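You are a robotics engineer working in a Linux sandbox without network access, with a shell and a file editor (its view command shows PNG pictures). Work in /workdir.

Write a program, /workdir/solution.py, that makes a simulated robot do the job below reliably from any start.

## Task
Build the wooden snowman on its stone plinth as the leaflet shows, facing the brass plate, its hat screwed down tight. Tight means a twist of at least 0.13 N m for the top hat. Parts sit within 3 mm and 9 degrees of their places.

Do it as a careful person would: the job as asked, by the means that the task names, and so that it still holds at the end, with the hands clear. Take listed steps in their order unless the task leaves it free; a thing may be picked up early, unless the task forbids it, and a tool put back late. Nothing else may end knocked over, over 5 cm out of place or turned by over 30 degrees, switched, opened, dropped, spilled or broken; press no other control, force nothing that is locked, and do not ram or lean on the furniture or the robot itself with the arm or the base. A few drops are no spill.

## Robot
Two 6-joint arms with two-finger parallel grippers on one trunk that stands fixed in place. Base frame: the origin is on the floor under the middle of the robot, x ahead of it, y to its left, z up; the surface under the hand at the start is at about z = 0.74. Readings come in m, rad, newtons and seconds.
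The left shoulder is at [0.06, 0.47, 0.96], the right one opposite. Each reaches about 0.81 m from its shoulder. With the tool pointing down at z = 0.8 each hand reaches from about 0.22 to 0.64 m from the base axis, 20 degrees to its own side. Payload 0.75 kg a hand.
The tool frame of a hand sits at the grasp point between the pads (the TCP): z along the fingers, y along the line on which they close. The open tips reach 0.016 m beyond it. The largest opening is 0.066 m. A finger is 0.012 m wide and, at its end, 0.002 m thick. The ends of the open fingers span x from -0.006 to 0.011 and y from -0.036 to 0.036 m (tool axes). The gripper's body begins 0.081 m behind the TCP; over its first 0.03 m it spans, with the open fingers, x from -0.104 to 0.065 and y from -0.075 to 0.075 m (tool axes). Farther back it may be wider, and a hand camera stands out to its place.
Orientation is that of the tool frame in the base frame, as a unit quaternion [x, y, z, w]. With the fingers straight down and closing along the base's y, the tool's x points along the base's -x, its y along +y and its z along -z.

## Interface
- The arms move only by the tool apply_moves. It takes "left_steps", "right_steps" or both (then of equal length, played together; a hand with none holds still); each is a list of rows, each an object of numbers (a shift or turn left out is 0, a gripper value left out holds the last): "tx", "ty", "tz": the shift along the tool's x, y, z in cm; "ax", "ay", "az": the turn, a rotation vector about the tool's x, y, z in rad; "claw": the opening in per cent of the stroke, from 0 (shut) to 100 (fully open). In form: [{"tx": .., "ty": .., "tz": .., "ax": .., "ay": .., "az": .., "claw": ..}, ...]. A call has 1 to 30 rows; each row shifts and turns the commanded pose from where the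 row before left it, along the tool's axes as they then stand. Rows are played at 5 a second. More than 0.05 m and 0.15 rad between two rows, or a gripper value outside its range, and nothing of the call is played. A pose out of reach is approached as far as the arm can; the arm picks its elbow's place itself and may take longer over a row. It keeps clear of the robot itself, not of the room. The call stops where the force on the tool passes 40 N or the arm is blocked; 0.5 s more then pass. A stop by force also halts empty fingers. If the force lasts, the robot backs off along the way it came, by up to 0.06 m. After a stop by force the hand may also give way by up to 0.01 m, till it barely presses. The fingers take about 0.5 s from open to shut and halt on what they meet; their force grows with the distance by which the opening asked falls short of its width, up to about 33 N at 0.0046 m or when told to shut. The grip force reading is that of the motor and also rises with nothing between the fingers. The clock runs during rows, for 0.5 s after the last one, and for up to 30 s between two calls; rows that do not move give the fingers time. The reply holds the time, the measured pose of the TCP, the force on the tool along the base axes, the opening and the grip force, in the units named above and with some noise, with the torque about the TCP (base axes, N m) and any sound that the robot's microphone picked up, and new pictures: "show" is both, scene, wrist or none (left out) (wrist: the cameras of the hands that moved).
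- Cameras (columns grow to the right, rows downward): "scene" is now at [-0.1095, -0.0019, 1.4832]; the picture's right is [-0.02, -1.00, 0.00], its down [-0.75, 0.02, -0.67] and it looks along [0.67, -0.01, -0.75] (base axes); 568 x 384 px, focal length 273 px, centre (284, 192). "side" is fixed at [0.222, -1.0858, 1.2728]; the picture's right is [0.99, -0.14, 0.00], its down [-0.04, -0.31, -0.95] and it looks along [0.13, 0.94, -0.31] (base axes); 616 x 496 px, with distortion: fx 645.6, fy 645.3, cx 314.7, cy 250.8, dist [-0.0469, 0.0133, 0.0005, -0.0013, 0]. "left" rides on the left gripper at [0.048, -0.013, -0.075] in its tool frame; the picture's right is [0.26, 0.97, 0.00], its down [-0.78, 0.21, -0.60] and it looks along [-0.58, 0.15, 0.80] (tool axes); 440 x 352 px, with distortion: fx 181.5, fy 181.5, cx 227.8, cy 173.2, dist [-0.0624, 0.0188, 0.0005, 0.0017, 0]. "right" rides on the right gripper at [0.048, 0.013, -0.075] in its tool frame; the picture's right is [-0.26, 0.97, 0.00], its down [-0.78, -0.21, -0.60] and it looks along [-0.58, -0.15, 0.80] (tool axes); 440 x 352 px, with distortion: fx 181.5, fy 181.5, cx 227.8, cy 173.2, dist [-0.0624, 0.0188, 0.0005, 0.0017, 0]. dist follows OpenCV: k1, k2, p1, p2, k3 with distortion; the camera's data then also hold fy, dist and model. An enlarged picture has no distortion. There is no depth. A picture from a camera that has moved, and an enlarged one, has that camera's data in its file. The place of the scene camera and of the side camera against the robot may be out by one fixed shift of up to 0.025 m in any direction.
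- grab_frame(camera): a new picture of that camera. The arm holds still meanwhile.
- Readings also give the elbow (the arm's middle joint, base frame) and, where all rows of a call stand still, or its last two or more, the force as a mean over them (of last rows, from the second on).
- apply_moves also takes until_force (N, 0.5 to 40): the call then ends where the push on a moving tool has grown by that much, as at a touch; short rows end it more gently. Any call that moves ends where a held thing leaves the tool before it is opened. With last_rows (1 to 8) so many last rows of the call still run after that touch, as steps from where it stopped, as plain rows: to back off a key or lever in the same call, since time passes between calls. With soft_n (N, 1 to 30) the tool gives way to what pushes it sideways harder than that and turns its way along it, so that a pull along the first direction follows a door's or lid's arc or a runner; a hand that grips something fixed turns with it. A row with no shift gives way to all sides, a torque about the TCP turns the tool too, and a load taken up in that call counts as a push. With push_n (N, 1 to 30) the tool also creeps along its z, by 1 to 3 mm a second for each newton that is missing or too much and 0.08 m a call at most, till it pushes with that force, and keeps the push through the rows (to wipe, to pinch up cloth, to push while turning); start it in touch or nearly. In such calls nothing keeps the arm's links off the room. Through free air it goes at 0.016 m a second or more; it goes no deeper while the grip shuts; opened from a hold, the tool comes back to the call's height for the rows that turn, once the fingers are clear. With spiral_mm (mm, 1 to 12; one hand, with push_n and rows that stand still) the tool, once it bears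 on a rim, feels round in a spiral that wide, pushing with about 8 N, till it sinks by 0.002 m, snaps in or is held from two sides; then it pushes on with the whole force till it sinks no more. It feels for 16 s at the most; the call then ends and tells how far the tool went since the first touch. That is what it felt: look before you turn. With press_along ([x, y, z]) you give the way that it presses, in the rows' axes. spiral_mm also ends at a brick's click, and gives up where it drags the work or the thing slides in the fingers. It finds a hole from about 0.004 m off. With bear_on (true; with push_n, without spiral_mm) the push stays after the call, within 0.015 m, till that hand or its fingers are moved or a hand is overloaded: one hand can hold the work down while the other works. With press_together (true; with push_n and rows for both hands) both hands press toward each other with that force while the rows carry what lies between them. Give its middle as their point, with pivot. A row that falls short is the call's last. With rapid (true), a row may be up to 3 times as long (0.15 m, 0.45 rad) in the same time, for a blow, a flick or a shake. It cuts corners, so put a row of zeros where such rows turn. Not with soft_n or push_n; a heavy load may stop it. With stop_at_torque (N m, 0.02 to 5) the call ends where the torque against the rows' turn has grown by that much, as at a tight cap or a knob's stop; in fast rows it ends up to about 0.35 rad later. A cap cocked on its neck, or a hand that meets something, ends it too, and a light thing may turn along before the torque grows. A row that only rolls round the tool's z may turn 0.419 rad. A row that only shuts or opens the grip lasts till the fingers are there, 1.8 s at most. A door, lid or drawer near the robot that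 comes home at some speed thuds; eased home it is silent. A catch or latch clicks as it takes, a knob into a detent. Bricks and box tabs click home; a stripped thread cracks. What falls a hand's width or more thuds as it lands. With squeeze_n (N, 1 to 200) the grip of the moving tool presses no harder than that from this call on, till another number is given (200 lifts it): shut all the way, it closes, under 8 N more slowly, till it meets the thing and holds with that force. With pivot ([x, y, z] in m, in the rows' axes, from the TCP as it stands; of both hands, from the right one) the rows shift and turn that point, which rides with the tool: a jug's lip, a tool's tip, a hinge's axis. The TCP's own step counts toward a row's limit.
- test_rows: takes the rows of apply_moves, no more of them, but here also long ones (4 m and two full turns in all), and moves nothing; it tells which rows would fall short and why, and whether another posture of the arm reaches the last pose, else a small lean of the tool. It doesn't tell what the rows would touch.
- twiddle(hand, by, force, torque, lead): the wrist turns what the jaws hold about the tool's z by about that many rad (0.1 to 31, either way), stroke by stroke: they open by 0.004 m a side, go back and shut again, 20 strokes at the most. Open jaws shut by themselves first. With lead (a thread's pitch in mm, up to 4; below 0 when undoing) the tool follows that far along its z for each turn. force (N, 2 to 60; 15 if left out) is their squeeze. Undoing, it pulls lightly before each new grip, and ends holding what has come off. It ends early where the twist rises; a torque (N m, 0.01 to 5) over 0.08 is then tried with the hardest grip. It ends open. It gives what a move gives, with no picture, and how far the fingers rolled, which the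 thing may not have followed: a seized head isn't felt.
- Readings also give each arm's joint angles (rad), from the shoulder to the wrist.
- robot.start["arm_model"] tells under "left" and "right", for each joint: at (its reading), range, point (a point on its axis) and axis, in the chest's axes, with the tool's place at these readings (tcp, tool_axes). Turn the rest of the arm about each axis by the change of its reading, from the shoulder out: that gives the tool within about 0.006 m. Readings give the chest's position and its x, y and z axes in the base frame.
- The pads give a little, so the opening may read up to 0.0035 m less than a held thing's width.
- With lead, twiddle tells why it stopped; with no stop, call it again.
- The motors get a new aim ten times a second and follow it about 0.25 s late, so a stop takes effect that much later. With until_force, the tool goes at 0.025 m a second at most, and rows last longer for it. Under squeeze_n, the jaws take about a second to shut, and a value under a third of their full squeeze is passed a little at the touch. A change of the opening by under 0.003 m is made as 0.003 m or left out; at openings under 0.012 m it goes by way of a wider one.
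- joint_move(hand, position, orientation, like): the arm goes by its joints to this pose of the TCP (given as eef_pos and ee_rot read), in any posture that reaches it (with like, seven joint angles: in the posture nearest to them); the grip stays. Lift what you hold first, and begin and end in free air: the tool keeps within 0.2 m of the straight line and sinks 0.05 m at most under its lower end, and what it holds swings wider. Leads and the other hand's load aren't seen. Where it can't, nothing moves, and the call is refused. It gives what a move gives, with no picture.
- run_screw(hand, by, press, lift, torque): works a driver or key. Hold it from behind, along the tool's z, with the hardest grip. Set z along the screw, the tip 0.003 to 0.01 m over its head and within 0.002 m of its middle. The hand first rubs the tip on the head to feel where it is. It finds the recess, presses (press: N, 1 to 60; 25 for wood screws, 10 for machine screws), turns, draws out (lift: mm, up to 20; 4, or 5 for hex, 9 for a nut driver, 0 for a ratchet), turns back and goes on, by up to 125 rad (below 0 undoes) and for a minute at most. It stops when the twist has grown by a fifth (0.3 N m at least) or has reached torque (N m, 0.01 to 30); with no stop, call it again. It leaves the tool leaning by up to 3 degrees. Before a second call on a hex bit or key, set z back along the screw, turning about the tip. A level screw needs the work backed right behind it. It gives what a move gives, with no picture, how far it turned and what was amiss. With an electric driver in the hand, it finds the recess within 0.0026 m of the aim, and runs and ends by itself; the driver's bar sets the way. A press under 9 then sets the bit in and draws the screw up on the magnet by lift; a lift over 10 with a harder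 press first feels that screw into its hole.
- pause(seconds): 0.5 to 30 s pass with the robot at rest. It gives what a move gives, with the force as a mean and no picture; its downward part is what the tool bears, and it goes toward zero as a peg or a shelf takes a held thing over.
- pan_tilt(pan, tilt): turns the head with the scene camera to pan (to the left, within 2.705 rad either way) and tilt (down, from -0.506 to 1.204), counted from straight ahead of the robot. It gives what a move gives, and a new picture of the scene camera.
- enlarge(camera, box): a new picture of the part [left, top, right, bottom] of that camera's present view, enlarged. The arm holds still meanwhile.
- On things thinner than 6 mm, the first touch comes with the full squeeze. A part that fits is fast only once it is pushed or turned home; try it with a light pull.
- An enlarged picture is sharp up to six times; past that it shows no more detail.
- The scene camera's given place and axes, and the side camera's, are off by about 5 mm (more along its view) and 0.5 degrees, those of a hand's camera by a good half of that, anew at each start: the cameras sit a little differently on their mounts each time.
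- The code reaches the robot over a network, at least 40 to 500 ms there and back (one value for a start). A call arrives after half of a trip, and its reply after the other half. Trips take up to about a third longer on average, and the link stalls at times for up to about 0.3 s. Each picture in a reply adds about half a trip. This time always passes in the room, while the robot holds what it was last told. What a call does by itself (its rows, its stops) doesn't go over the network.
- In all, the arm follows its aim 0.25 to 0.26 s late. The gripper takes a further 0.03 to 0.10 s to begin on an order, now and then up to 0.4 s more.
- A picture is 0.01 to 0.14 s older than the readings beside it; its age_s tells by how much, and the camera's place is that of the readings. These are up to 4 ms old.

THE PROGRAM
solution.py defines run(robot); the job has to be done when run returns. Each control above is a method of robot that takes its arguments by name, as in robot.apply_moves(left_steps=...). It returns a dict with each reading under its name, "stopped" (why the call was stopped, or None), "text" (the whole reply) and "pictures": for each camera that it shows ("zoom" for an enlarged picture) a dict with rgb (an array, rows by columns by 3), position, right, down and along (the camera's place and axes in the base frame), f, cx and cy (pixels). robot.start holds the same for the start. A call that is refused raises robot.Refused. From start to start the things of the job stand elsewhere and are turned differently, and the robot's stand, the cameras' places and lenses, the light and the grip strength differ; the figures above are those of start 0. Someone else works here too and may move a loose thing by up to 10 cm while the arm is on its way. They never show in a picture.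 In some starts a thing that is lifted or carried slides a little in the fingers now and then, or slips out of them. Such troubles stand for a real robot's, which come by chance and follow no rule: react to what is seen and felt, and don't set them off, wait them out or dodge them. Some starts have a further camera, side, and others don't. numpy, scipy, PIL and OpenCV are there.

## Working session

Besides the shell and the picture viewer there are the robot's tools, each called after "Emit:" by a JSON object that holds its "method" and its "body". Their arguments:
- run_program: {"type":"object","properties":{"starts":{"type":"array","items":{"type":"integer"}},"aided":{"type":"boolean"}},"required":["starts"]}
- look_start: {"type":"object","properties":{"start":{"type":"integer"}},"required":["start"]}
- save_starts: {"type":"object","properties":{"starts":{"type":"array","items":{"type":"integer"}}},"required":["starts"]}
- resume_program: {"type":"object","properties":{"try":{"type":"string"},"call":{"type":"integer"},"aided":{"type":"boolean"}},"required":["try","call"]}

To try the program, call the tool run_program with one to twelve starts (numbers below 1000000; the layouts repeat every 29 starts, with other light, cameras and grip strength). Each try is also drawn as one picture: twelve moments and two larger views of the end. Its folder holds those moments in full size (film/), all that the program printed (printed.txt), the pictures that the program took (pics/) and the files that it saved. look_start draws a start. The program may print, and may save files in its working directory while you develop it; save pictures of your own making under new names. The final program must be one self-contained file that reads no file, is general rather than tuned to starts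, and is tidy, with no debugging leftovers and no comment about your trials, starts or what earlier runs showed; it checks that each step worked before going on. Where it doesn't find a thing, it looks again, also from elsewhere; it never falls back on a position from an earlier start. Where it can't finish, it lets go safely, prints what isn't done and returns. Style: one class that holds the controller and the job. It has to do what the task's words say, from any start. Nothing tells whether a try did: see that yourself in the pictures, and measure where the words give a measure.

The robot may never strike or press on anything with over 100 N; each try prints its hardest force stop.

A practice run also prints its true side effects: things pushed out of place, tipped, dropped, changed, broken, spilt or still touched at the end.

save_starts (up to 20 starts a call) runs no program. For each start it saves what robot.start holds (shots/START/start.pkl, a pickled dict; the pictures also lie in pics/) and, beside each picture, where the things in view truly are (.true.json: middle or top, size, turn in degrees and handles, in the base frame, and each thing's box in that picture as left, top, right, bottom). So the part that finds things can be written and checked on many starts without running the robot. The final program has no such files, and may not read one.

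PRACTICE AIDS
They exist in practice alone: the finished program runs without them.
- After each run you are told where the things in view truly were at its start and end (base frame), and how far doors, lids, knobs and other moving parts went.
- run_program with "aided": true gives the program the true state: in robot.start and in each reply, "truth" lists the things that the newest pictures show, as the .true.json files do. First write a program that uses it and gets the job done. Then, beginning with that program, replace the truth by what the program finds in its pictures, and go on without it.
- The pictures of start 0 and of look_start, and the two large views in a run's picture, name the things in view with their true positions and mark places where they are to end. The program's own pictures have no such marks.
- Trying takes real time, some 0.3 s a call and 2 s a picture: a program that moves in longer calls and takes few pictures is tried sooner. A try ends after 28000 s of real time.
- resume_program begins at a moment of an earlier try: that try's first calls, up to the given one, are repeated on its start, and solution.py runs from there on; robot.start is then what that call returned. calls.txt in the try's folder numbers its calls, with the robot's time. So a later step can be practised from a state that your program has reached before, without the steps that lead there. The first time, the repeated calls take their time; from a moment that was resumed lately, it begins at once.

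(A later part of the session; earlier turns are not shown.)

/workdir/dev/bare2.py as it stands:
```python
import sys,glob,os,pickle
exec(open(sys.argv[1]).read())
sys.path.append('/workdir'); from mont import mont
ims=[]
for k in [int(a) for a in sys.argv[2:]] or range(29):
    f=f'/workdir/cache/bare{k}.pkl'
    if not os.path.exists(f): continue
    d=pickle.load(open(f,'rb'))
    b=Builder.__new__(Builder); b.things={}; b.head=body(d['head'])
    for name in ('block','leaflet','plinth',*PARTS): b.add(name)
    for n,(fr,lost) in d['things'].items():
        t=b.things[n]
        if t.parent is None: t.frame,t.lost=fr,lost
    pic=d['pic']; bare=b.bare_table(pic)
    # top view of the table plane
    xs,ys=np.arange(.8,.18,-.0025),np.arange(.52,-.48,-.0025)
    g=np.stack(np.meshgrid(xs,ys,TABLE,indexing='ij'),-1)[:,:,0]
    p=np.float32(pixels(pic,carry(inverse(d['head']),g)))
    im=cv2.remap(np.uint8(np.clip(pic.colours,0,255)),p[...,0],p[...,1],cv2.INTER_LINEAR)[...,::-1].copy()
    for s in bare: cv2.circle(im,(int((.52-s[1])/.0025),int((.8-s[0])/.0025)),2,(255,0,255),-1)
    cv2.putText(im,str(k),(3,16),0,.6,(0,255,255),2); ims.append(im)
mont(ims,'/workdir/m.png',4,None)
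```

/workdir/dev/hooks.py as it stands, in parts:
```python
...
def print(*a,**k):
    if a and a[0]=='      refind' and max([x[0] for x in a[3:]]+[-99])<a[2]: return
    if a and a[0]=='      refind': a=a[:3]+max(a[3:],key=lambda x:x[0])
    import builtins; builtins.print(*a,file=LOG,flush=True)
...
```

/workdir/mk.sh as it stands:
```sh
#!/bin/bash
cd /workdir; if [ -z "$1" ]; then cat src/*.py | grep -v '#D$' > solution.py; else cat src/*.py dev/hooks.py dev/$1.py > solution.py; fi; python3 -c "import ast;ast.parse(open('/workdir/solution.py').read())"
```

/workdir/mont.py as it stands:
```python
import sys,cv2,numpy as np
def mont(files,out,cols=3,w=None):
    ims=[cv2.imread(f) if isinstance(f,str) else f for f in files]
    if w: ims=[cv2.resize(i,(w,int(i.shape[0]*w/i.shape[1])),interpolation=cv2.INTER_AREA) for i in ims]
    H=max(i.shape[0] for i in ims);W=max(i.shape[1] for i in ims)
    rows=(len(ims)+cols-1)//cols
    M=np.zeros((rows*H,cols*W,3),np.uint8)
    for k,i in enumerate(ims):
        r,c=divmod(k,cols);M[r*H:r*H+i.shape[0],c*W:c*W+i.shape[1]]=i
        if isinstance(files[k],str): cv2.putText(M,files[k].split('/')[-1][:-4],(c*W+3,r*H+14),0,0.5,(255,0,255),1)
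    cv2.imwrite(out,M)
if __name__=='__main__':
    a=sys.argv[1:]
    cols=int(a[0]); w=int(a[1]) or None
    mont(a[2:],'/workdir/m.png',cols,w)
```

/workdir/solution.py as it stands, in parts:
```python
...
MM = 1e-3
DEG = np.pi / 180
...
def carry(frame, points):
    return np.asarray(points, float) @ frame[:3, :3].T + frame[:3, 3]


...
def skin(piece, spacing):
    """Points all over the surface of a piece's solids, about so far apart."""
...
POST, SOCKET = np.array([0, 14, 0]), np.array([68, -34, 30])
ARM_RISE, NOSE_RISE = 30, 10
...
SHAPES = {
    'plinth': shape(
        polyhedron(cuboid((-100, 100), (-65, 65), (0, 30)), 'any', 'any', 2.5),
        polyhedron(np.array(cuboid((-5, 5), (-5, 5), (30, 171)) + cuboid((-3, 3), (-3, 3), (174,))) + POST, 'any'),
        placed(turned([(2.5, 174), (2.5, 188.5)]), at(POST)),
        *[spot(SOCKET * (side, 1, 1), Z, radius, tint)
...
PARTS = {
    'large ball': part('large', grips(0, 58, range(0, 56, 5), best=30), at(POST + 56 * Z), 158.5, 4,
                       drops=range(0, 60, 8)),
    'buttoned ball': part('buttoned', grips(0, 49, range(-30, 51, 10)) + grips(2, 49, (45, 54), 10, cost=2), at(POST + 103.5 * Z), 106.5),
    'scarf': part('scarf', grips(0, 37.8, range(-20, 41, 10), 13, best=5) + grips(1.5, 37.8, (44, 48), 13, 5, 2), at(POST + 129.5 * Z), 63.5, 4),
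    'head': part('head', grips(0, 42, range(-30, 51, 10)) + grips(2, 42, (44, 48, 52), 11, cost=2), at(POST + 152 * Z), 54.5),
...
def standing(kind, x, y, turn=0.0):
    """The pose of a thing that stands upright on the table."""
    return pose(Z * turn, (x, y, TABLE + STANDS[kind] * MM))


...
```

View /workdir/m.png

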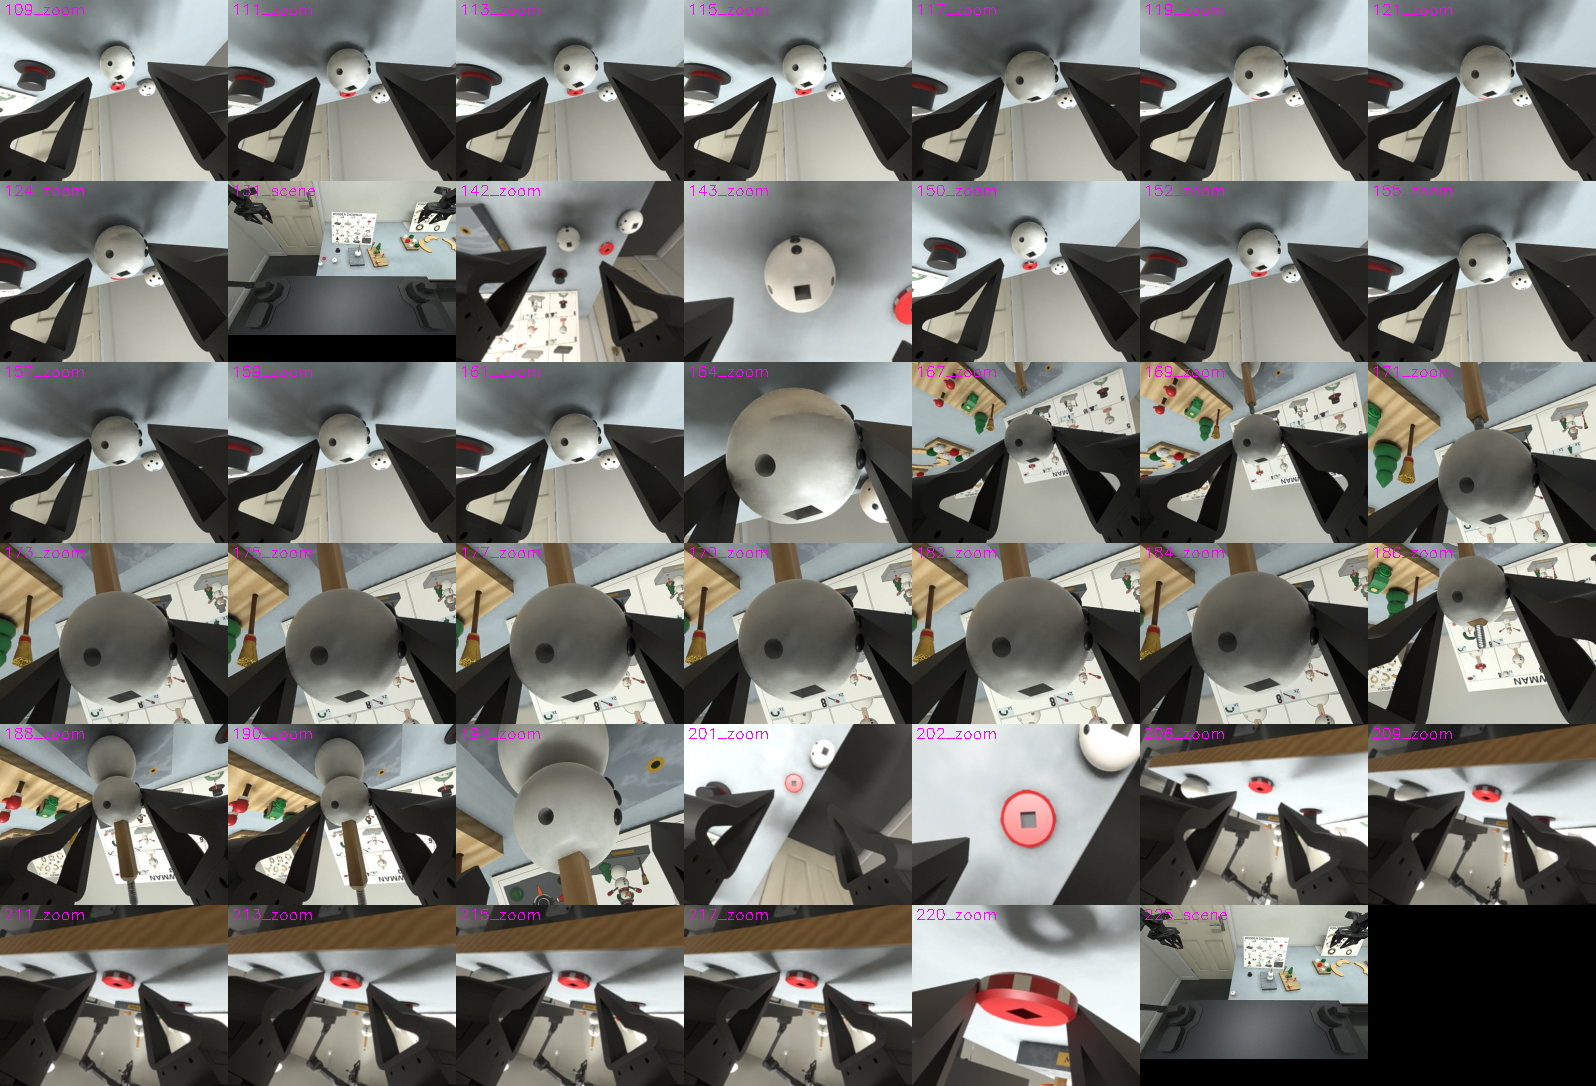

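```bash
cd /workdir && ./mk.sh && cp solution.py final_p31.py && rm -rf src_p31 && cp -r src src_p31 && python3 dev/unused.py | tail -5 && diff final_p30.py solution.py; python3 dev/bare2.py solution.py 20 21 22 23 24 25 26 27 28 2>&1 | tail -2
```

```text
undefined set()
never read {'_', '__init__'}
attrs never read set()
self attrs undefined set()
while [599, 609, 732, 1138, 1844]
1352,1361c1352,1364
<         """The spots around which the head camera sees nothing but table."""
<         spots = np.stack(np.meshgrid(np.arange(.26, .56, .02), np.arange(-.34, .35, .02), TABLE), -1).reshape(-1, 3)
<         around = np.vstack([spokes(24) * radius for radius in (.01, .025, .04, .055)])
<         places = pixels(pic, carry(inverse(world(self.head)), spots[:, None] + around))
<         columns, rows = np.moveaxis(np.clip(np.rint(places), 0, pic.size - 1).astype(int), -1, 0)
<         colours = np.log(pic.colours[rows, columns] + 10)
<         even = np.ptp(colours, axis=1).max(1) < .25
<         plain = np.abs(colours.mean(1) - np.median(colours[even], axis=(0, 1))).max(1) < .2 if even.any() else even
<         vacated = [(*thing.frame[:2, 3], TABLE) for thing in self.known() if thing.name in PARTS and thing.parent is None]
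<         return np.vstack([spots[even & plain], *vacated])
---
>         """The spots around which the head camera sees nothing but table and known things.
>         The table's colour is that beside the things that stand on it."""
>         spots = np.stack(np.meshgrid(np.arange(.26, .57, .02), np.arange(-.34, .39, .02), TABLE), -1).reshape(-1, 3)
>         points = (spots[:, None] + np.vstack([spokes(24) * radius for radius in (.01, .025, .04, .055)])).reshape(-1, 3)
>         places = pixels(pic, carry(inverse(world(self.head)), points))
>         columns, rows = np.clip(np.rint(places), 0, pic.size - 1).astype(int).T
>         colours, solids = np.log(pic.colours[rows, columns] + 10), self.solids()[len(TRUNK):]
>         covered = hidden(points, world(self.head)[:3, 3], solids, 10 * MM)
>         beside = ~covered & (gaps(points, solids) < 30 * MM)
>         if not beside.any():
>             return spots[:0]
>         plain = np.abs(colours - np.median(colours[beside], axis=0)).max(1) < .25
>         return spots[(plain | covered).reshape(len(spots), -1).all(1) & plain.reshape(len(spots), -1).any(1)]
1379c1382
<         self.bare = np.vstack([self.bare, self.bare_table(pic)])
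---
>         self.bare = self.bare_table(pic)
```

Emit:
{"method": "run_program", "body": {"starts": [149,174,175,176,177,178,179,180,181,182,183,184]}}

```text
start 149: the program ran to its end; ended at 1415 s after 743 calls; force stops 0; side effects: none; picture: runs/056_start149/film.png
truly, at the start (base frame, m): stone plinth middle [0.393, -0.097, 0.834], turned -92.0 degrees; large snowball middle [0.269, 0.088, 0.766], turned -85.0 degrees; buttoned snowball middle [0.524, 0.168, 0.762], turned 121.0 degrees; snowman head middle [0.419, 0.177, 0.758], turned -11.0 degrees; scarf ring middle [0.538, -0.035, 0.744], turned -170.0 degrees; earmuff band middle [0.403, -0.289, 0.783], turned -86.0 degrees; carrot nose middle [0.271, -0.262, 0.788], turned -86.0 degrees; mitten arm middle [0.35, -0.257, 0.784], turned -86.0 degrees; mitten arm middle [0.354, -0.327, 0.784], turned -86.0 degrees; toy broom middle [0.453, -0.252, 0.806], turned -86.0 degrees; tall fir tree middle [0.459, -0.321, 0.798], turned -86.0 degrees; top hat middle [0.347, 0.089, 0.756], turned -84.0 degrees; trimmings block middle [0.377, -0.291, 0.771], turned -86.0 degrees; leaflet middle [0.725, -0.125, 0.873], turned -102.0 degrees
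truly, at the end (base frame, m): stone plinth middle [0.393, -0.097, 0.834], turned -92.0 degrees; large snowball middle [0.407, -0.098, 0.798], turned 178.0 degrees; buttoned snowball middle [0.407, -0.098, 0.845], turned -91.0 degrees; snowman head middle [0.407, -0.098, 0.894], turned -92.0 degrees; scarf ring middle [0.407, -0.098, 0.871], turned 88.0 degrees; earmuff band middle [0.407, -0.098, 0.9], turned -93.0 degrees; carrot nose middle [0.375, -0.097, 0.899], turned -95.0 degrees; mitten arm middle [0.409, -0.059, 0.866], turned -103.0 degrees; mitten arm middle [0.406, -0.136, 0.866], turned -86.0 degrees; toy broom middle [0.363, -0.029, 0.814], turned 119.0 degrees; tall fir tree middle [0.356, -0.164, 0.806], turned -17.0 degrees; top hat middle [0.407, -0.098, 0.932], turned -169.0 degrees; trimmings block middle [0.375, -0.291, 0.771], turned -86.0 degrees; big white pom-pom middle [0.53, -0.657, 0.778], turned -90.0 degrees
The snowman is built and its hat is tight.

start 174: the program ran to its end; ended at 1694 s after 875 calls; force stops 0; side effects: none; picture: runs/056_start174/film.png
truly, at the start (base frame, m): stone plinth middle [0.437, 0.054, 0.834], turned 61.0 degrees; large snowball middle [0.28, 0.221, 0.766], turned -107.0 degrees; buttoned snowball middle [0.358, 0.317, 0.762], turned 147.0 degrees; snowman head middle [0.444, 0.25, 0.758], turned -66.0 degrees; scarf ring middle [0.493, 0.322, 0.744], turned 54.0 degrees; earmuff band middle [0.446, -0.178, 0.783], turned -96.0 degrees; carrot nose middle [0.321, -0.129, 0.788], turned -96.0 degrees; mitten arm middle [0.4, -0.137, 0.784], turned -96.0 degrees; mitten arm middle [0.392, -0.207, 0.784], turned -96.0 degrees; toy broom middle [0.502, -0.149, 0.806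], turned -96.0 degrees; tall fir tree middle [0.496, -0.218, 0.798], turned -96.0 degrees; top hat middle [0.523, 0.221, 0.756], turned -116.0 degrees; trimmings block middle [0.421, -0.175, 0.771], turned -96.0 degrees; leaflet middle [0.699, -0.068, 0.873], turned -78.0 degrees
truly, at the end (base frame, m): stone plinth middle [0.437, 0.054, 0.834], turned 61.0 degrees; large snowball middle [0.425, 0.06, 0.798], turned -28.0 degrees; buttoned snowball middle [0.425, 0.061, 0.845], turned 61.0 degrees; snowman head middle [0.424, 0.061, 0.894], turned 61.0 degrees; scarf ring middle [0.424, 0.061, 0.871], turned 151.0 degrees; earmuff band middle [0.424, 0.061, 0.9], turned -119.0 degrees; carrot nose middle [0.452, 0.046, 0.899], turned 67.0 degrees; mitten arm middle [0.405, 0.028, 0.866], turned 71.0 degrees; mitten arm middle [0.443, 0.095, 0.866], turned 72.0 degrees; toy broom middle [0.434, -0.024, 0.814], turned -90.0 degrees; tall fir tree middle [0.5, 0.097, 0.806], turned -137.0 degrees; top hat middle [0.425, 0.061, 0.932], turned -120.0 degrees; big white pom-pom middle [0.53, -0.507, 0.778], turned -90.0 degrees; big green pom-pom middle [0.53, -0.573, 0.778], turned -90.0 degrees; big red pom-pom middle [0.595, -0.507, 0.778], turned -90.0 degrees; big white pom-pom middle [0.595, -0.573, 0.778], turned -90.0 degrees
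The snowman is built and its hat is tight.

start 175: the program ran to its end; ended at 1722 s after 1031 calls; force stops 0; side effects: none; picture: runs/056_start175/film.png
truly, at the start (base frame, m): stone plinth middle [0.416, -0.114, 0.834], turned -176.0 degrees; large snowball middle [0.333, 0.01, 0.766], turned 178.0 degrees; buttoned snowball middle [0.365, 0.085, 0.762], turned -81.0 degrees; snowman head middle [0.329, 0.209, 0.758], turned 9.0 degrees; scarf ring middle [0.399, 0.188, 0.744], turned 123.0 degrees; earmuff band middle [0.446, -0.31, 0.783], turned -81.0 degrees; carrot nose middle [0.312, -0.297, 0.788], turned -81.0 degrees; mitten arm middle [0.39, -0.284, 0.784], turned -81.0 degrees; mitten arm middle [0.401, -0.353, 0.784], turned -81.0 degrees; toy broom middle [0.492, -0.268, 0.806], turned -81.0 degrees; tall fir tree middle [0.505, -0.336, 0.798], turned -81.0 degrees; top hat middle [0.496, 0.06, 0.756], turned 51.0 degrees; trimmings block middle [0.42, -0.315, 0.771], turned -81.0 degrees
truly, at the end (base frame, m): stone plinth middle [0.416, -0.114, 0.834], turned -176.0 degrees; large snowball middle [0.417, -0.128, 0.798], turned -177.0 degrees; buttoned snowball middle [0.417, -0.128, 0.845], turned -176.0 degrees; snowman head middle [0.417, -0.128, 0.894], turned -177.0 degrees; scarf ring middle [0.417, -0.128, 0.871], turned -177.0 degrees; earmuff band middle [0.417, -0.128, 0.9], turned -177.0 degrees; carrot nose middle [0.415, -0.096, 0.899], turned -177.0 degrees; mitten arm middle [0.455, -0.126, 0.866], turned -175.0 degrees; mitten arm middle [0.379, -0.13, 0.866], turned -177.0 degrees; toy broom middle [0.482, -0.076, 0.814], turned -79.0 degrees; tall fir tree middle [0.346, -0.084,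 0.806], turned -28.0 degrees; top hat middle [0.417, -0.128, 0.932], turned -31.0 degrees; trimmings block middle [0.416, -0.317, 0.771], turned -81.0 degrees; big white pom-pom middle [0.53, -0.657, 0.778], turned -90.0 degrees
Starting afresh: the large ball does not go in.
The snowman is built and its hat is tight.

start 176: the program ran to its end; ended at 1910 s after 968 calls; force stops 0; side effects: none; picture: runs/056_start176/film.png
truly, at the start (base frame, m): stone plinth middle [0.405, 0.121, 0.834], turned -94.0 degrees; large snowball middle [0.275, 0.191, 0.766], turned -101.0 degrees; buttoned snowball middle [0.369, 0.37, 0.762], turned 13.0 degrees; snowman head middle [0.474, 0.281, 0.758], turned 48.0 degrees; scarf ring middle [0.373, 0.294, 0.744], turned -160.0 degrees; earmuff band middle [0.362, -0.138, 0.783], turned -95.0 degrees; carrot nose middle [0.235, -0.092, 0.788], turned -95.0 degrees; mitten arm middle [0.314, -0.098, 0.784], turned -95.0 degrees; mitten arm middle [0.308, -0.168, 0.784], turned -95.0 degrees; toy broom middle [0.416, -0.108, 0.806], turned -95.0 degrees; tall fir tree middle [0.413, -0.177, 0.798], turned -95.0 degrees; top hat middle [0.54, 0.183, 0.756], turned -75.0 degrees; trimmings block middle [0.336, -0.135, 0.771], turned -95.0 degrees; leaflet middle [0.707, 0.136, 0.873], turned -92.0 degrees
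truly, at the end (base frame, m): stone plinth middle [0.405, 0.121, 0.834], turned -94.0 degrees; large snowball middle [0.419, 0.12, 0.798], turned -93.0 degrees; buttoned snowball middle [0.419, 0.12, 0.845], turned -94.0 degrees; snowman head middle [0.419, 0.12, 0.894], turned -94.0 degrees; scarf ring middle [0.419, 0.12, 0.871], turned -4.0 degrees; earmuff band middle [0.419, 0.121, 0.9], turned -96.0 degrees; carrot nose middle [0.388, 0.122, 0.899], turned -112.0 degrees; mitten arm middle [0.421, 0.159, 0.866], turned -105.0 degrees; mitten arm middle [0.417, 0.082, 0.866], turned -86.0 degrees; toy broom middle [0.376, 0.193, 0.814], turned -167.0 degrees; tall fir tree middle [0.367, 0.055, 0.806], turned -18.0 degrees; top hat middle [0.419, 0.12, 0.932], turned -116.0 degrees; big white pom-pom middle [0.53, -0.457, 0.778], turned -90.0 degrees; big green pom-pom middle [0.53, -0.523, 0.778], turned -90.0 degrees; big red pom-pom middle [0.595, -0.457, 0.778], turned -90.0 degrees; big white pom-pom middle [0.595, -0.523, 0.778], turned -90.0 degrees
The snowman is built and its hat is tight.

start 177: the program ran to its end; ended at 1544 s after 871 calls; force stops 0; side effects: none; picture: runs/056_start177/film.png
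truly, at the start (base frame, m): stone plinth middle [0.304, 0.054, 0.834], turned -107.0 degrees; large snowball middle [0.369, 0.303, 0.766], turned 71.0 degrees; buttoned snowball middle [0.474, 0.246, 0.762], turned -30.0 degrees; snowman head middle [0.468, 0.166, 0.758], turned 30.0 degrees; scarf ring middle [0.332, 0.214, 0.744], turned -99.0 degrees; earmuff band middle [0.383, -0.178, 0.783], turned -106.0 degrees; carrot nose middle [0.267, -0.109, 0.788], turned -106.0 degrees; mitten arm middle [0.343, -0.13, 0.784], turned -106.0 degrees; mitten arm middle [0.324, -0.198, 0.784], turned -106.0 degrees; toy broom middle [0.442, -0.159, 0.806], turned -106.0 degrees; tall fir tree middle [0.425, -0.226, 0.798], turned -106.0 degrees; top hat middle [0.241, 0.249, 0.756], turned 83.0 degrees; trimmings block middle [0.358, -0.171, 0.771], turned -106.0 degrees; leaflet middle [0.625, -0.026, 0.873], turned -94.0 degrees
truly, at the end (base frame, m): stone plinth middle [0.304, 0.054, 0.834], turned -108.0 degrees; large snowball middle [0.318, 0.049, 0.798], turned 72.0 degrees; buttoned snowball middle [0.317, 0.049, 0.845], turned -108.0 degrees; snowman head middle [0.318, 0.049, 0.894], turned -108.0 degrees; scarf ring middle [0.317, 0.049, 0.871], turned 72.0 degrees; earmuff band middle [0.317, 0.049, 0.9], turned -108.0 degrees; carrot nose middle [0.287, 0.059, 0.899], turned -111.0 degrees; mitten arm middle [0.329, 0.086, 0.866], turned -105.0 degrees; mitten arm middle [0.306, 0.012, 0.866], turned -102.0 degrees; toy broom middle [0.292, 0.127, 0.814], turned -178.0 degrees; tall fir tree middle [0.251, -0.001, 0.806], turned -32.0 degrees; top hat middle [0.317, 0.049, 0.932], turned 107.0 degrees; big white pom-pom middle [0.48, -0.507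, 0.778], turned -90.0 degrees; big green pom-pom middle [0.48, -0.573, 0.778], turned -90.0 degrees; big red pom-pom middle [0.545, -0.507, 0.778], turned -90.0 degrees; big white pom-pom middle [0.545, -0.573, 0.778], turned -90.0 degrees
The snowman is built and its hat is tight.

start 178: the program ran to its end; ended at 1840 s after 857 calls; force stops 0; side effects: none; picture: runs/056_start178/film.png
truly, at the start (base frame, m): stone plinth middle [0.393, -0.097, 0.834], turned -92.0 degrees; large snowball middle [0.269, 0.088, 0.766], turned -85.0 degrees; buttoned snowball middle [0.524, 0.168, 0.762], turned 121.0 degrees; snowman head middle [0.419, 0.177, 0.758], turned -11.0 degrees; scarf ring middle [0.538, -0.035, 0.744], turned -170.0 degrees; earmuff band middle [0.403, -0.289, 0.783], turned -86.0 degrees; carrot nose middle [0.271, -0.262, 0.788], turned -86.0 degrees; mitten arm middle [0.35, -0.257, 0.784], turned -86.0 degrees; mitten arm middle [0.354, -0.327, 0.784], turned -86.0 degrees; toy broom middle [0.453, -0.252, 0.806], turned -86.0 degrees; tall fir tree middle [0.459, -0.321, 0.798], turned -86.0 degrees; top hat middle [0.347, 0.089, 0.756], turned -84.0 degrees; trimmings block middle [0.377, -0.291, 0.771], turned -86.0 degrees; leaflet middle [0.725, -0.125, 0.873], turned -102.0 degrees
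truly, at the end (base frame, m): stone plinth middle [0.394, -0.097, 0.834], turned -93.0 degrees; large snowball middle [0.408, -0.098, 0.798], turned 177.0 degrees; buttoned snowball middle [0.408, -0.098, 0.845], turned -93.0 degrees; snowman head middle [0.408, -0.098, 0.894], turned -93.0 degrees; scarf ring middle [0.408, -0.098, 0.871], turned 87.0 degrees; earmuff band middle [0.408, -0.098, 0.9], turned -94.0 degrees; carrot nose middle [0.377, -0.096, 0.899], turned -93.0 degrees; mitten arm middle [0.411, -0.06, 0.866], turned -98.0 degrees; mitten arm middle [0.405, -0.137, 0.866], turned -95.0 degrees; toy broom middle [0.365, -0.026, 0.814], turned 124.0 degrees; tall fir tree middle [0.357, -0.163, 0.806], turned -18.0 degrees; top hat middle [0.408, -0.098, 0.932], turned -152.0 degrees; trimmings block middle [0.374, -0.293, 0.771], turned -87.0 degrees; big white pom-pom middle [0.53, -0.657, 0.778], turned -90.0 degrees
The snowman is built and its hat is tight.

start 179: the program ran to its end; ended at 1537 s after 687 calls; force stops 0; side effects: none; picture: runs/056_start179/film.png
truly, at the start (base frame, m): stone plinth middle [0.387, 0.125, 0.834], turned -82.0 degrees; large snowball middle [0.417, 0.283, 0.766], turned 93.0 degrees; buttoned snowball middle [0.265, 0.36, 0.762], turned -91.0 degrees; snowman head middle [0.532, 0.084, 0.758], turned 82.0 degrees; scarf ring middle [0.278, 0.287, 0.744], turned 105.0 degrees; earmuff band middle [0.363, -0.113, 0.783], turned -86.0 degrees; carrot nose middle [0.23, -0.088, 0.788], turned -86.0 degrees; mitten arm middle [0.309, -0.082, 0.784], turned -86.0 degrees; mitten arm middle [0.314, -0.152, 0.784], turned -86.0 degrees; toy broom middle [0.412, -0.075, 0.806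], turned -86.0 degrees; tall fir tree middle [0.419, -0.144, 0.798], turned -86.0 degrees; top hat middle [0.58, 0.381, 0.756], turned -91.0 degrees; trimmings block middle [0.337, -0.115, 0.771], turned -86.0 degrees
truly, at the end (base frame, m): stone plinth middle [0.387, 0.125, 0.834], turned -82.0 degrees; large snowball middle [0.401, 0.127, 0.798], turned 99.0 degrees; buttoned snowball middle [0.435, 0.287, 0.764], turned -105.0 degrees; snowman head middle [0.532, 0.084, 0.758], turned 82.0 degrees; scarf ring middle [0.278, 0.287, 0.744], turned 105.0 degrees; earmuff band middle [0.363, -0.113, 0.783], turned -86.0 degrees; carrot nose middle [0.23, -0.088, 0.788], turned -86.0 degrees; mitten arm middle [0.309, -0.082, 0.784], turned -86.0 degrees; mitten arm middle [0.314, -0.152, 0.784], turned -86.0 degrees; toy broom middle [0.412, -0.075, 0.806], turned -86.0 degrees; tall fir tree middle [0.419, -0.144, 0.798], turned -86.0 degrees; top hat middle [0.58, 0.381, 0.756], turned -91.0 degrees; big white pom-pom middle [0.53, -0.457, 0.778], turned -90.0 degrees; big green pom-pom middle [0.53, -0.523, 0.778], turned -90.0 degrees; big red pom-pom middle [0.595, -0.457, 0.778], turned -90.0 degrees; big white pom-pom middle [0.595, -0.523, 0.778], turned -90.0 degrees
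Starting afresh: the left arm was stopped: stopped in row 7 (left hand): the held thing left the tool; the commanded pose is now the measured one.
Starting afresh: the buttoned ball is nowhere to be seen.
Starting afresh: the buttoned ball is nowhere to be seen.
Starting afresh: the buttoned ball is not where it was.
Starting afresh: the buttoned ball is nowhere to be seen.
Starting afresh: the buttoned ball is nowhere to be seen.
Starting afresh: the buttoned ball is nowhere to be seen.
Starting afresh: the buttoned ball is nowhere to be seen.
Starting afresh: the buttoned ball is nowhere to be seen.
Starting afresh: the buttoned ball is nowhere to be seen.
Starting afresh: the buttoned ball is nowhere to be seen.
Starting afresh: the buttoned ball is nowhere to be seen.
Giving up: the buttoned ball is nowhere to be seen.
Not done: buttoned ball not in place; scarf not in place; head not in place; nose not in place; left arm not in place; right arm not in place; earmuffs not in place; hat not in place; tree not in place; broom not in place; hat not screwed tight.

start 180: the program ran to its end; ended at 1440 s after 725 calls; force stops 0; side effects: none; picture: runs/056_start180/film.png
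truly, at the start (base frame, m): stone plinth middle [0.358, 0.1, 0.834], turned -93.0 degrees; large snowball middle [0.574, 0.368, 0.766], turned -8.0 degrees; buttoned snowball middle [0.317, 0.272, 0.762], turned -177.0 degrees; snowman head middle [0.505, 0.127, 0.758], turned -53.0 degrees; scarf ring middle [0.445, 0.368, 0.744], turned 175.0 degrees; earmuff band middle [0.432, -0.093, 0.783], turned -92.0 degrees; carrot nose middle [0.303, -0.053, 0.788], turned -92.0 degrees; mitten arm middle [0.383, -0.056, 0.784], turned -92.0 degrees; mitten arm middle [0.38, -0.126, 0.784], turned -92.0 degrees; toy broom middle [0.485, -0.061, 0.806], turned -92.0 degrees; tall fir tree middle [0.485, -0.13, 0.798], turned -92.0 degrees; top hat middle [0.475, 0.295, 0.756], turned 135.0 degrees; trimmings block middle [0.406, -0.092, 0.771], turned -92.0 degrees; leaflet middle [0.706, 0.089, 0.873], turned -102.0 degrees
truly, at the end (base frame, m): stone plinth middle [0.358, 0.1, 0.834], turned -93.0 degrees; large snowball middle [0.372, 0.099, 0.798], turned 87.0 degrees; buttoned snowball middle [0.372, 0.099, 0.845], turned -93.0 degrees; snowman head middle [0.372, 0.099, 0.894], turned -94.0 degrees; scarf ring middle [0.372, 0.099, 0.871], turned -3.0 degrees; earmuff band middle [0.372, 0.099, 0.9], turned -94.0 degrees; carrot nose middle [0.341, 0.101, 0.899], turned 143.0 degrees; mitten arm middle [0.375, 0.137, 0.866], turned -84.0 degrees; mitten arm middle [0.371, 0.06, 0.866], turned -100.0 degrees; toy broom middle [0.329, 0.17, 0.814], turned -85.0 degrees; tall fir tree middle [0.321, 0.034, 0.806], turned -153.0 degrees; top hat middle [0.372, 0.099, 0.932], turned 167.0 degrees; big white pom-pom middle [0.53, -0.457, 0.778], turned -90.0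 degrees; big green pom-pom middle [0.53, -0.523, 0.778], turned -90.0 degrees; big red pom-pom middle [0.595, -0.457, 0.778], turned -90.0 degrees; big white pom-pom middle [0.595, -0.523, 0.778], turned -90.0 degrees
The snowman is built and its hat is tight.

start 181: the program ran to its end; ended at 1591 s after 906 calls; force stops 0; side effects: none; picture: runs/056_start181/film.png
truly, at the start (base frame, m): stone plinth middle [0.423, 0.073, 0.834], turned -85.0 degrees; large snowball middle [0.334, 0.248, 0.766], turned 17.0 degrees; buttoned snowball middle [0.506, 0.253, 0.762], turned 26.0 degrees; snowman head middle [0.562, 0.139, 0.758], turned 57.0 degrees; scarf ring middle [0.515, 0.344, 0.744], turned -85.0 degrees; earmuff band middle [0.464, -0.185, 0.783], turned -75.0 degrees; carrot nose middle [0.329, -0.185, 0.788], turned -75.0 degrees; mitten arm middle [0.406, -0.164, 0.784], turned -75.0 degrees; mitten arm middle [0.424, -0.232, 0.784], turned -75.0 degrees; toy broom middle [0.506, -0.139, 0.806], turned -75.0 degrees; tall fir tree middle [0.526, -0.205, 0.798], turned -75.0 degrees; top hat middle [0.578, 0.02, 0.756], turned 125.0 degrees; trimmings block middle [0.439, -0.192, 0.771], turned -75.0 degrees
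truly, at the end (base frame, m): stone plinth middle [0.423, 0.073, 0.834], turned -85.0 degrees; large snowball middle [0.436, 0.074, 0.798], turned 5.0 degrees; buttoned snowball middle [0.437, 0.074, 0.845], turned -85.0 degrees; snowman head middle [0.437, 0.074, 0.894], turned -86.0 degrees; scarf ring middle [0.437, 0.074, 0.871], turned -176.0 degrees; earmuff band middle [0.437, 0.074, 0.9], turned -87.0 degrees; carrot nose middle [0.405, 0.072, 0.899], turned -93.0 degrees; mitten arm middle [0.433, 0.112, 0.866], turned -75.0 degrees; mitten arm middle [0.441, 0.036, 0.866], turned -85.0 degrees; toy broom middle [0.381, 0.137, 0.814], turned -17.0 degrees; tall fir tree middle [0.395, 0.002, 0.806], turned -41.0 degrees; top hat middle [0.437, 0.074, 0.932], turned 72.0 degrees; big white pom-pom middle [0.58, -0.507, 0.778], turned -90.0 degrees; big green pom-pom middle [0.58, -0.573, 0.778], turned -90.0 degrees
The snowman is built and its hat is tight.

start 182: the program ran to its end; ended at 2664 s after 1331 calls; force stops 0; side effects: none; picture: runs/056_start182/film.png
truly, at the start (base frame, m): stone plinth middle [0.38, 0.004, 0.834], turned -95.0 degrees; large snowball middle [0.53, 0.086, 0.766], turned 96.0 degrees; buttoned snowball middle [0.281, 0.258, 0.762], turned -157.0 degrees; snowman head middle [0.432, 0.275, 0.758], turned -5.0 degrees; scarf ring middle [0.363, 0.206, 0.744], turned -68.0 degrees; earmuff band middle [0.437, -0.24, 0.783], turned -106.0 degrees; carrot nose middle [0.321, -0.17, 0.788], turned -106.0 degrees; mitten arm middle [0.397, -0.192, 0.784], turned -106.0 degrees; mitten arm middle [0.378, -0.259, 0.784], turned -106.0 degrees; toy broom middle [0.496, -0.221, 0.806], turned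 -106.0 degrees; tall fir tree middle [0.479, -0.288, 0.798], turned -106.0 degrees; top hat middle [0.511, 0.186, 0.756], turned 107.0 degrees; trimmings block middle [0.412, -0.233, 0.771], turned -106.0 degrees; leaflet middle [0.697, -0.02, 0.873], turned -86.0 degrees
truly, at the end (base frame, m): stone plinth middle [0.38, 0.004, 0.834], turned -95.0 degrees; large snowball middle [0.394, 0.002, 0.798], turned 177.0 degrees; buttoned snowball middle [0.394, 0.002, 0.845], turned -97.0 degrees; snowman head middle [0.394, 0.002, 0.894], turned -97.0 degrees; scarf ring middle [0.394, 0.002, 0.871], turned 173.0 degrees; earmuff band middle [0.394, 0.002, 0.9], turned -96.0 degrees; carrot nose middle [0.363, 0.006, 0.899], turned 96.0 degrees; mitten arm middle [0.4, 0.04, 0.866], turned -106.0 degrees; mitten arm middle [0.388, -0.036, 0.866], turned -83.0 degrees; toy broom middle [0.351, 0.074, 0.814], turned -48.0 degrees; tall fir tree middle [0.34, -0.061, 0.806], turned -26.0 degrees; top hat middle [0.394, 0.002, 0.932], turned 115.0 degrees; big white pom-pom middle [0.53, -0.557, 0.778], turned -90.0 degrees; big green pom-pom middle [0.53, -0.623, 0.778], turned -90.0 degrees; big red pom-pom middle [0.595, -0.557, 0.778], turned -90.0 degrees
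Starting afresh: the large ball is not where it was.
Starting afresh: the buttoned ball is nowhere to be seen.
Starting afresh: the right arm was stopped: stopped in row 4 (right hand): the held thing left the tool; the commanded pose is now the measured one.
The snowman is built and its hat is tight.

start 183: the program ran to its end; ended at 2526 s after 1360 calls; force stops 0; side effects: none; picture: runs/056_start183/film.png
truly, at the start (base frame, m): stone plinth middle [0.363, 0.113, 0.834], turned -76.0 degrees; large snowball middle [0.415, 0.4, 0.766], turned -172.0 degrees; buttoned snowball middle [0.282, 0.383, 0.762], turned -9.0 degrees; snowman head middle [0.516, 0.189, 0.758], turned -17.0 degrees; scarf ring middle [0.415, 0.276, 0.744], turned 92.0 degrees; earmuff band middle [0.389, -0.107, 0.783], turned -70.0 degrees; carrot nose middle [0.255, -0.118, 0.788], turned -70.0 degrees; mitten arm middle [0.329, -0.091, 0.784], turned -70.0 degrees; mitten arm middle [0.353, -0.157, 0.784], turned -70.0 degrees; toy broom middle [0.426, -0.057, 0.806], turned -70.0 degrees; tall fir tree middle [0.452, -0.121, 0.798], turned -70.0 degrees; top hat middle [0.622, 0.255, 0.756], turned 131.0 degrees; trimmings block middle [0.365, -0.115, 0.771], turned -70.0 degrees; leaflet middle [0.692, -0.017, 0.873], turned -83.0 degrees
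truly, at the end (base frame, m): stone plinth middle [0.363, 0.113, 0.834], turned -76.0 degrees; large snowball middle [0.377, 0.116, 0.798], turned 14.0 degrees; buttoned snowball middle [0.377, 0.116, 0.845], turned -76.0 degrees; snowman head middle [0.377, 0.116, 0.894], turned -77.0 degrees; scarf ring middle [0.377, 0.116, 0.871], turned -77.0 degrees; earmuff band middle [0.377, 0.116, 0.9], turned -77.0 degrees; carrot nose middle [0.346, 0.108, 0.899], turned -93.0 degrees; mitten arm middle [0.369, 0.153, 0.866], turned -69.0 degrees; mitten arm middle [0.386, 0.078, 0.866], turned -65.0 degrees; toy broom middle [0.314, 0.171, 0.814], turned -147.0 degrees; tall fir tree middle [0.347, 0.038, 0.806], turned 57.0 degrees; top hat middle [0.377, 0.116, 0.932], turned 21.0 degrees; big white pom-pom middle [0.53, -0.457, 0.778], turned -90.0 degrees; big green pom-pom middle [0.53, -0.523, 0.778], turned -90.0 degrees; big red pom-pom middle [0.595, -0.457, 0.778], turned -90.0 degrees; big white pom-pom middle [0.595, -0.523, 0.778], turned -90.0 degrees
Starting afresh: the head is not where it was.
The snowman is built and its hat is tight.

start 184: the program ran to its end; ended at 1369 s after 779 calls; force stops 0; side effects: none; picture: runs/056_start184/film.png
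truly, at the start (base frame, m): stone plinth middle [0.298, 0.054, 0.834], turned -105.0 degrees; large snowball middle [0.277, 0.224, 0.766], turned -86.0 degrees; buttoned snowball middle [0.261, 0.333, 0.762], turned 74.0 degrees; snowman head middle [0.476, 0.304, 0.758], turned -137.0 degrees; scarf ring middle [0.457, 0.21, 0.744], turned 2.0 degrees; earmuff band middle [0.384, -0.161, 0.783], turned -90.0 degrees; carrot nose middle [0.254, -0.126, 0.788], turned -90.0 degrees; mitten arm middle [0.333, -0.126, 0.784], turned -90.0 degrees; mitten arm middle [0.333, -0.196, 0.784], turned -90.0 degrees; toy broom middle [0.436, -0.127, 0.806], turned -90.0 degrees; tall fir tree middle [0.438, -0.196, 0.798], turned -90.0 degrees; top hat middle [0.366, 0.227, 0.756], turned 108.0 degrees; trimmings block middle [0.358, -0.161, 0.771], turned -90.0 degrees; leaflet middle [0.642, 0.124, 0.873], turned -96.0 degrees
truly, at the end (base frame, m): stone plinth middle [0.298, 0.054, 0.834], turned -105.0 degrees; large snowball middle [0.311, 0.051, 0.798], turned -105.0 degrees; buttoned snowball middle [0.311, 0.051, 0.845], turned -105.0 degrees; snowman head middle [0.311, 0.051, 0.894], turned -105.0 degrees; scarf ring middle [0.311, 0.051, 0.871], turned -14.0 degrees; earmuff band middle [0.311, 0.051, 0.9], turned -106.0 degrees; carrot nose middle [0.281, 0.059, 0.899], turned -123.0 degrees; mitten arm middle [0.321, 0.088, 0.866], turned -110.0 degrees; mitten arm middle [0.302, 0.013, 0.866], turned -104.0 degrees; toy broom middle [0.282, 0.129, 0.814], turned -97.0 degrees; tall fir tree middle [0.248, -0.003, 0.806], turned -45.0 degrees; top hat middle [0.311, 0.051, 0.932], turned 136.0 degrees; big white pom-pom middle [0.48, -0.507, 0.778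], turned -90.0 degrees; big green pom-pom middle [0.48, -0.573, 0.778], turned -90.0 degrees; big red pom-pom middle [0.545, -0.507, 0.778], turned -90.0 degrees; big white pom-pom middle [0.545, -0.573, 0.778], turned -90.0 degrees
The snowman is built and its hat is tight.
```

```bash
cd /workdir && cmp solution.py runs/056_start184/solution.py && echo same && cat > /tmp/chk.py <<'EOF'
exec(open('/workdir/solution.py').read())
T={ # plinth, large, buttoned, head, scarf, earmuffs, nose, mitten, mitten, broom, tree, hat
175:[(.416,-.114,-176),(.417,-.128,.798),(.417,-.128,.845),(.417,-.128,.894),(.417,-.128,.871),(.417,-.128,.9),(.415,-.096,.899),(.455,-.126,.866),(.379,-.13,.866),(.482,-.076,.814),(.346,-.084,.806),(.417,-.128,.932)],
176:[(.405,.121,-94),(.419,.12,.798),(.419,.12,.845),(.419,.12,.894),(.419,.12,.871),(.419,.121,.9),(.388,.122,.899),(.421,.159,.866),(.417,.082,.866),(.376,.193,.814),(.367,.055,.806),(.419,.12,.932)],
177:[(.304,.054,-108),(.318,.049,.798),(.317,.049,.845),(.318,.049,.894),(.317,.049,.871),(.317,.049,.9),(.287,.059,.899),(.329,.086,.866),(.306,.012,.866),(.292,.127,.814),(.251,-.001,.806),(.317,.049,.932)],
178:[(.394,-.097,-93),(.408,-.098,.798),(.408,-.098,.845),(.408,-.098,.894),(.408,-.098,.871),(.408,-.098,.9),(.377,-.096,.899),(.411,-.06,.866),(.405,-.137,.866),(.365,-.026,.814),(.357,-.163,.806),(.408,-.098,.932)],
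180:[(.358,.1,-93),(.372,.099,.798),(.372,.099,.845),(.372,.099,.894),(.372,.099,.871),(.372,.099,.9),(.341,.101,.899),(.375,.137,.866),(.371,.06,.866),(.329,.17,.814),(.321,.034,.806),(.372,.099,.932)],
181:[(.423,.073,-85),(.436,.074,.798),(.437,.074,.845),(.437,.074,.894),(.437,.074,.871),(.437,.074,.9),(.405,.072,.899),(.433,.112,.866),(.441,.036,.866),(.381,.137,.814),(.395,.002,.806),(.437,.074,.932)],
182:[(.38,.004,-95),(.394,.002,.798),(.394,.002,.845),(.394,.002,.894),(.394,.002,.871),(.394,.002,.9),(.363,.006,.899),(.4,.04,.866),(.388,-.036,.866),(.351,.074,.814),(.34,-.061,.806),(.394,.002,.932)],
183:[(.363,.113,-76),(.377,.116,.798),(.377,.116,.845),(.377,.116,.894),(.377,.116,.871),(.377,.116,.9),(.346,.108,.899),(.369,.153,.866),(.386,.078,.866),(.314,.171,.814),(.347,.038,.806),(.377,.116,.932)],
184:[(.298,.054,-105),(.311,.051,.798),(.311,.051,.845),(.311,.051,.894),(.311,.051,.871),(.311,.051,.9),(.281,.059,.899),(.321,.088,.866),(.302,.013,.866),(.282,.129,.814),(.248,-.003,.806),(.311,.051,.932)]}
names=['large ball','buttoned ball','head','scarf','earmuffs','nose','left arm','right arm','broom','tree','hat']
def mid(n):
    s=skin(SHAPES[PARTS[n].kind],6*MM); z=(s[:,2].min()+s[:,2].max())/2
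    return carry(PARTS[n].seat,np.array([0,0,z]))
print('post',POST,'socket',SOCKET,'rise',ARM_RISE); print(names)
for k,v in T.items():
    f=standing('plinth',*v[0][:2],v[0][2]*DEG); p=np.array(v[1:])
    e=[min(np.linalg.norm((carry(f,mid(n))-q)[:2]) for q in (p[6:8] if 'arm' in n.split() else [p[i]]))*1e3 for i,n in enumerate(names)]
    print(k,np.round(e,1))
print('model z',[round(carry(standing('plinth',0,0),mid(n))[2],4) for n in names])
EOF
python3 /tmp/chk.py; for s in 179 182; do grep -n pan_tilt runs/056_start$s/calls.txt | head -5 | tr '\n' ' '; ls runs/056_start$s/pics | grep scene.png | sort -n | head -6 | tr '\n' ' '; echo; done
```

```text
same
post [ 0 14  0] socket [ 68 -34  30] rise 30
['large ball', 'buttoned ball', 'head', 'scarf', 'earmuffs', 'nose', 'left arm', 'right arm', 'broom', 'tree', 'hat']
175 [0.  0.  0.  0.  0.  0.8 1.5 1.5 0.9 0.9 0. ]
176 [0.  0.  0.  0.  1.  0.3 1.5 2.4 1.8 0.9 0. ]
177 [1.  0.7 1.  0.7 0.7 0.6 2.8 1.5 2.3 0.9 0.7]
178 [0.3 0.3 0.3 0.3 0.3 0.3 2.8 1.5 1.9 0.5 0.3]
180 [0.3 0.3 0.3 0.3 0.3 0.3 2.8 1.5 1.4 0.5 0.3]
181 [1.  0.2 0.2 0.2 0.2 0.9 1.9 1.4 2.3 0.3 0.2]
182 [0.8 0.8 0.8 0.8 0.8 0.6 3.5 2.9 1.3 0.3 0.8]
183 [0.6 0.6 0.6 0.6 0.6 0.8 2.8 1.6 0.5 1.  0.6]
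184 [0.8 0.8 0.8 0.8 0.8 0.6 1.9 2.2 0.9 0.5 0.8]
model z [np.float64(0.798), np.float64(0.8455), np.float64(0.894), np.float64(0.8715), np.float64(0.8994), np.float64(0.8995), np.float64(0.8667), np.float64(0.8667), np.float64(0.8144), np.float64(0.8065), np.float64(0.9322)]
5:5 12.6 s pan_tilt 102:102 200.6 s pan_tilt 183:183 372.9 s pan_tilt 248:248 523.1 s pan_tilt 301:301 622.0 s pan_tilt 000_scene.png 006_scene.png 123_scene.png 214_scene.png 285_scene.png 341_scene.png 
5:5 14.6 s pan_tilt 46:46 123.4 s pan_tilt 155:155 366.1 s pan_tilt 1110:1110 2223.5 s pan_tilt 000_scene.png 007_scene.png 060_scene.png 186_scene.png 1175_scene.png 
```

View /workdir/runs/056_start182/film.png

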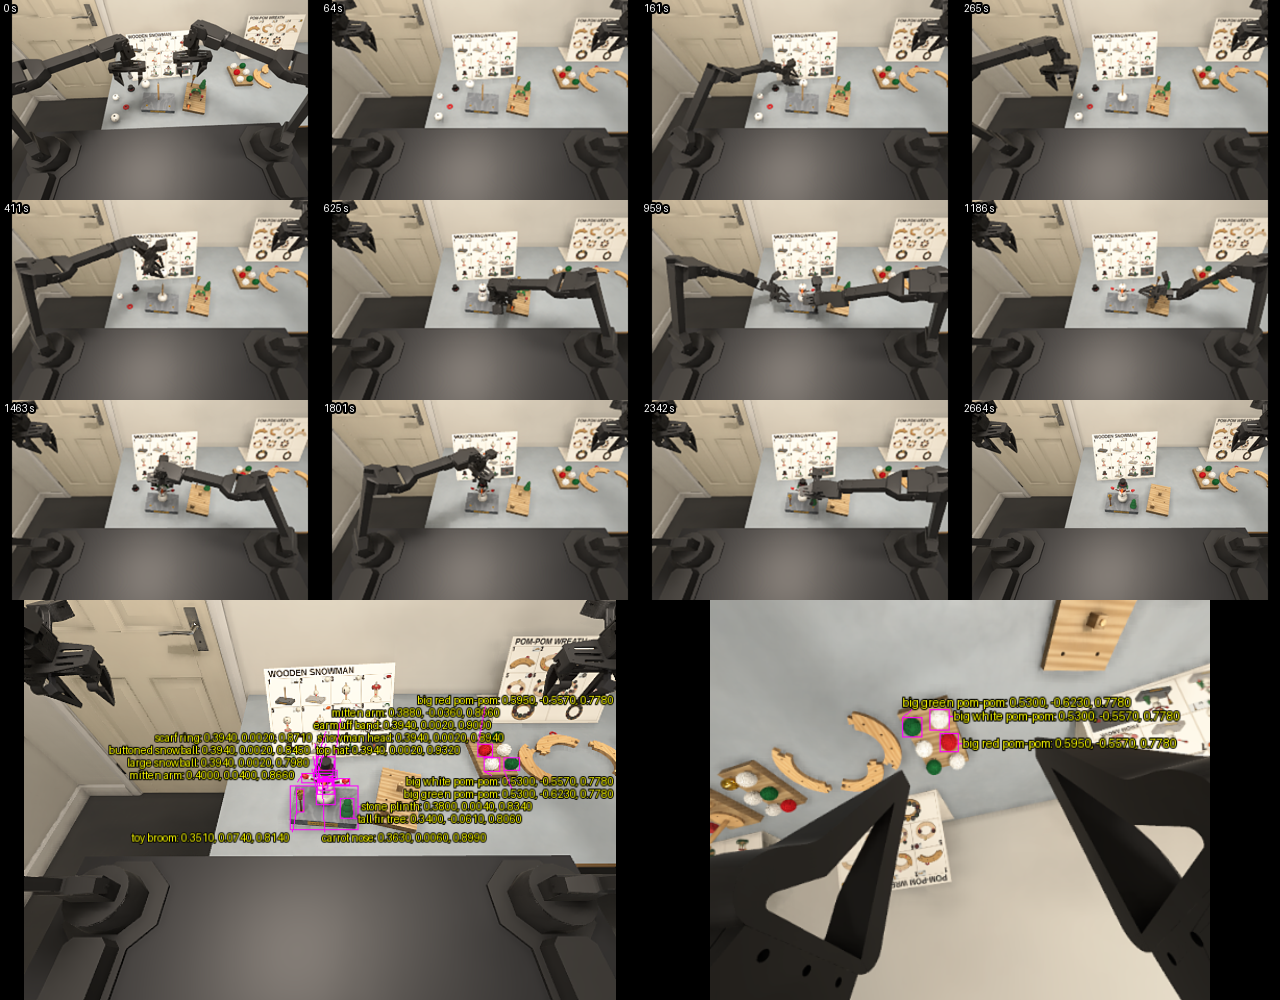

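```bash
cd /workdir && sed -i 's/    return carry(PARTS\[n\].seat,np.array(\[0,0,z\]))/    return carry(PARTS[n].seat,(s.min(0)+s.max(0))\/2)/' /tmp/chk.py && python3 /tmp/chk.py; A=runs/056_start179/pics; B=runs/056_start182/pics
f(){ ls $1/*.png | awk -F/ -v a=$2 -v b=$3 '{n=$NF+0; if(n>=a&&n<=b) print n, $0}' | sort -n | cut -d' ' -f2; }
python3 mont.py 6 266 $(f $A 100 123 | tail -6) $(f $A 130 215 | head -12) $(f $B 1140 1175 | tail -6) $(f $B 1182 1230 | head -6)
```

```text
post [ 0 14  0] socket [ 68 -34  30] rise 30
['large ball', 'buttoned ball', 'head', 'scarf', 'earmuffs', 'nose', 'left arm', 'right arm', 'broom', 'tree', 'hat']
175 [0.  0.  0.  0.  0.  0.8 1.7 2.5 0.8 0.9 0. ]
176 [0.  0.  0.  0.  1.  0.3 2.7 2.3 1.8 0.9 0. ]
177 [1.  0.7 1.  0.7 0.7 0.6 3.7 1.9 2.3 0.9 0.7]
178 [0.3 0.3 0.3 0.3 0.3 0.3 2.9 2.8 1.9 0.5 0.3]
180 [0.3 0.3 0.3 0.3 0.3 0.3 3.8 2.8 1.3 0.5 0.3]
181 [1.  0.2 0.2 0.2 0.2 0.9 2.9 1.5 2.4 0.3 0.2]
182 [0.8 0.8 0.8 0.8 0.8 0.6 2.8 4.4 1.3 0.3 0.8]
183 [0.6 0.6 0.6 0.6 0.6 0.8 3.3 3.1 0.4 1.  0.6]
184 [0.8 0.8 0.8 0.8 0.8 0.6 2.8 2.2 1.  0.5 0.8]
model z [np.float64(0.798), np.float64(0.8455), np.float64(0.894), np.float64(0.8715), np.float64(0.8994), np.float64(0.8995), np.float64(0.8669), np.float64(0.8665), np.float64(0.8144), np.float64(0.8065), np.float64(0.9322)]
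```

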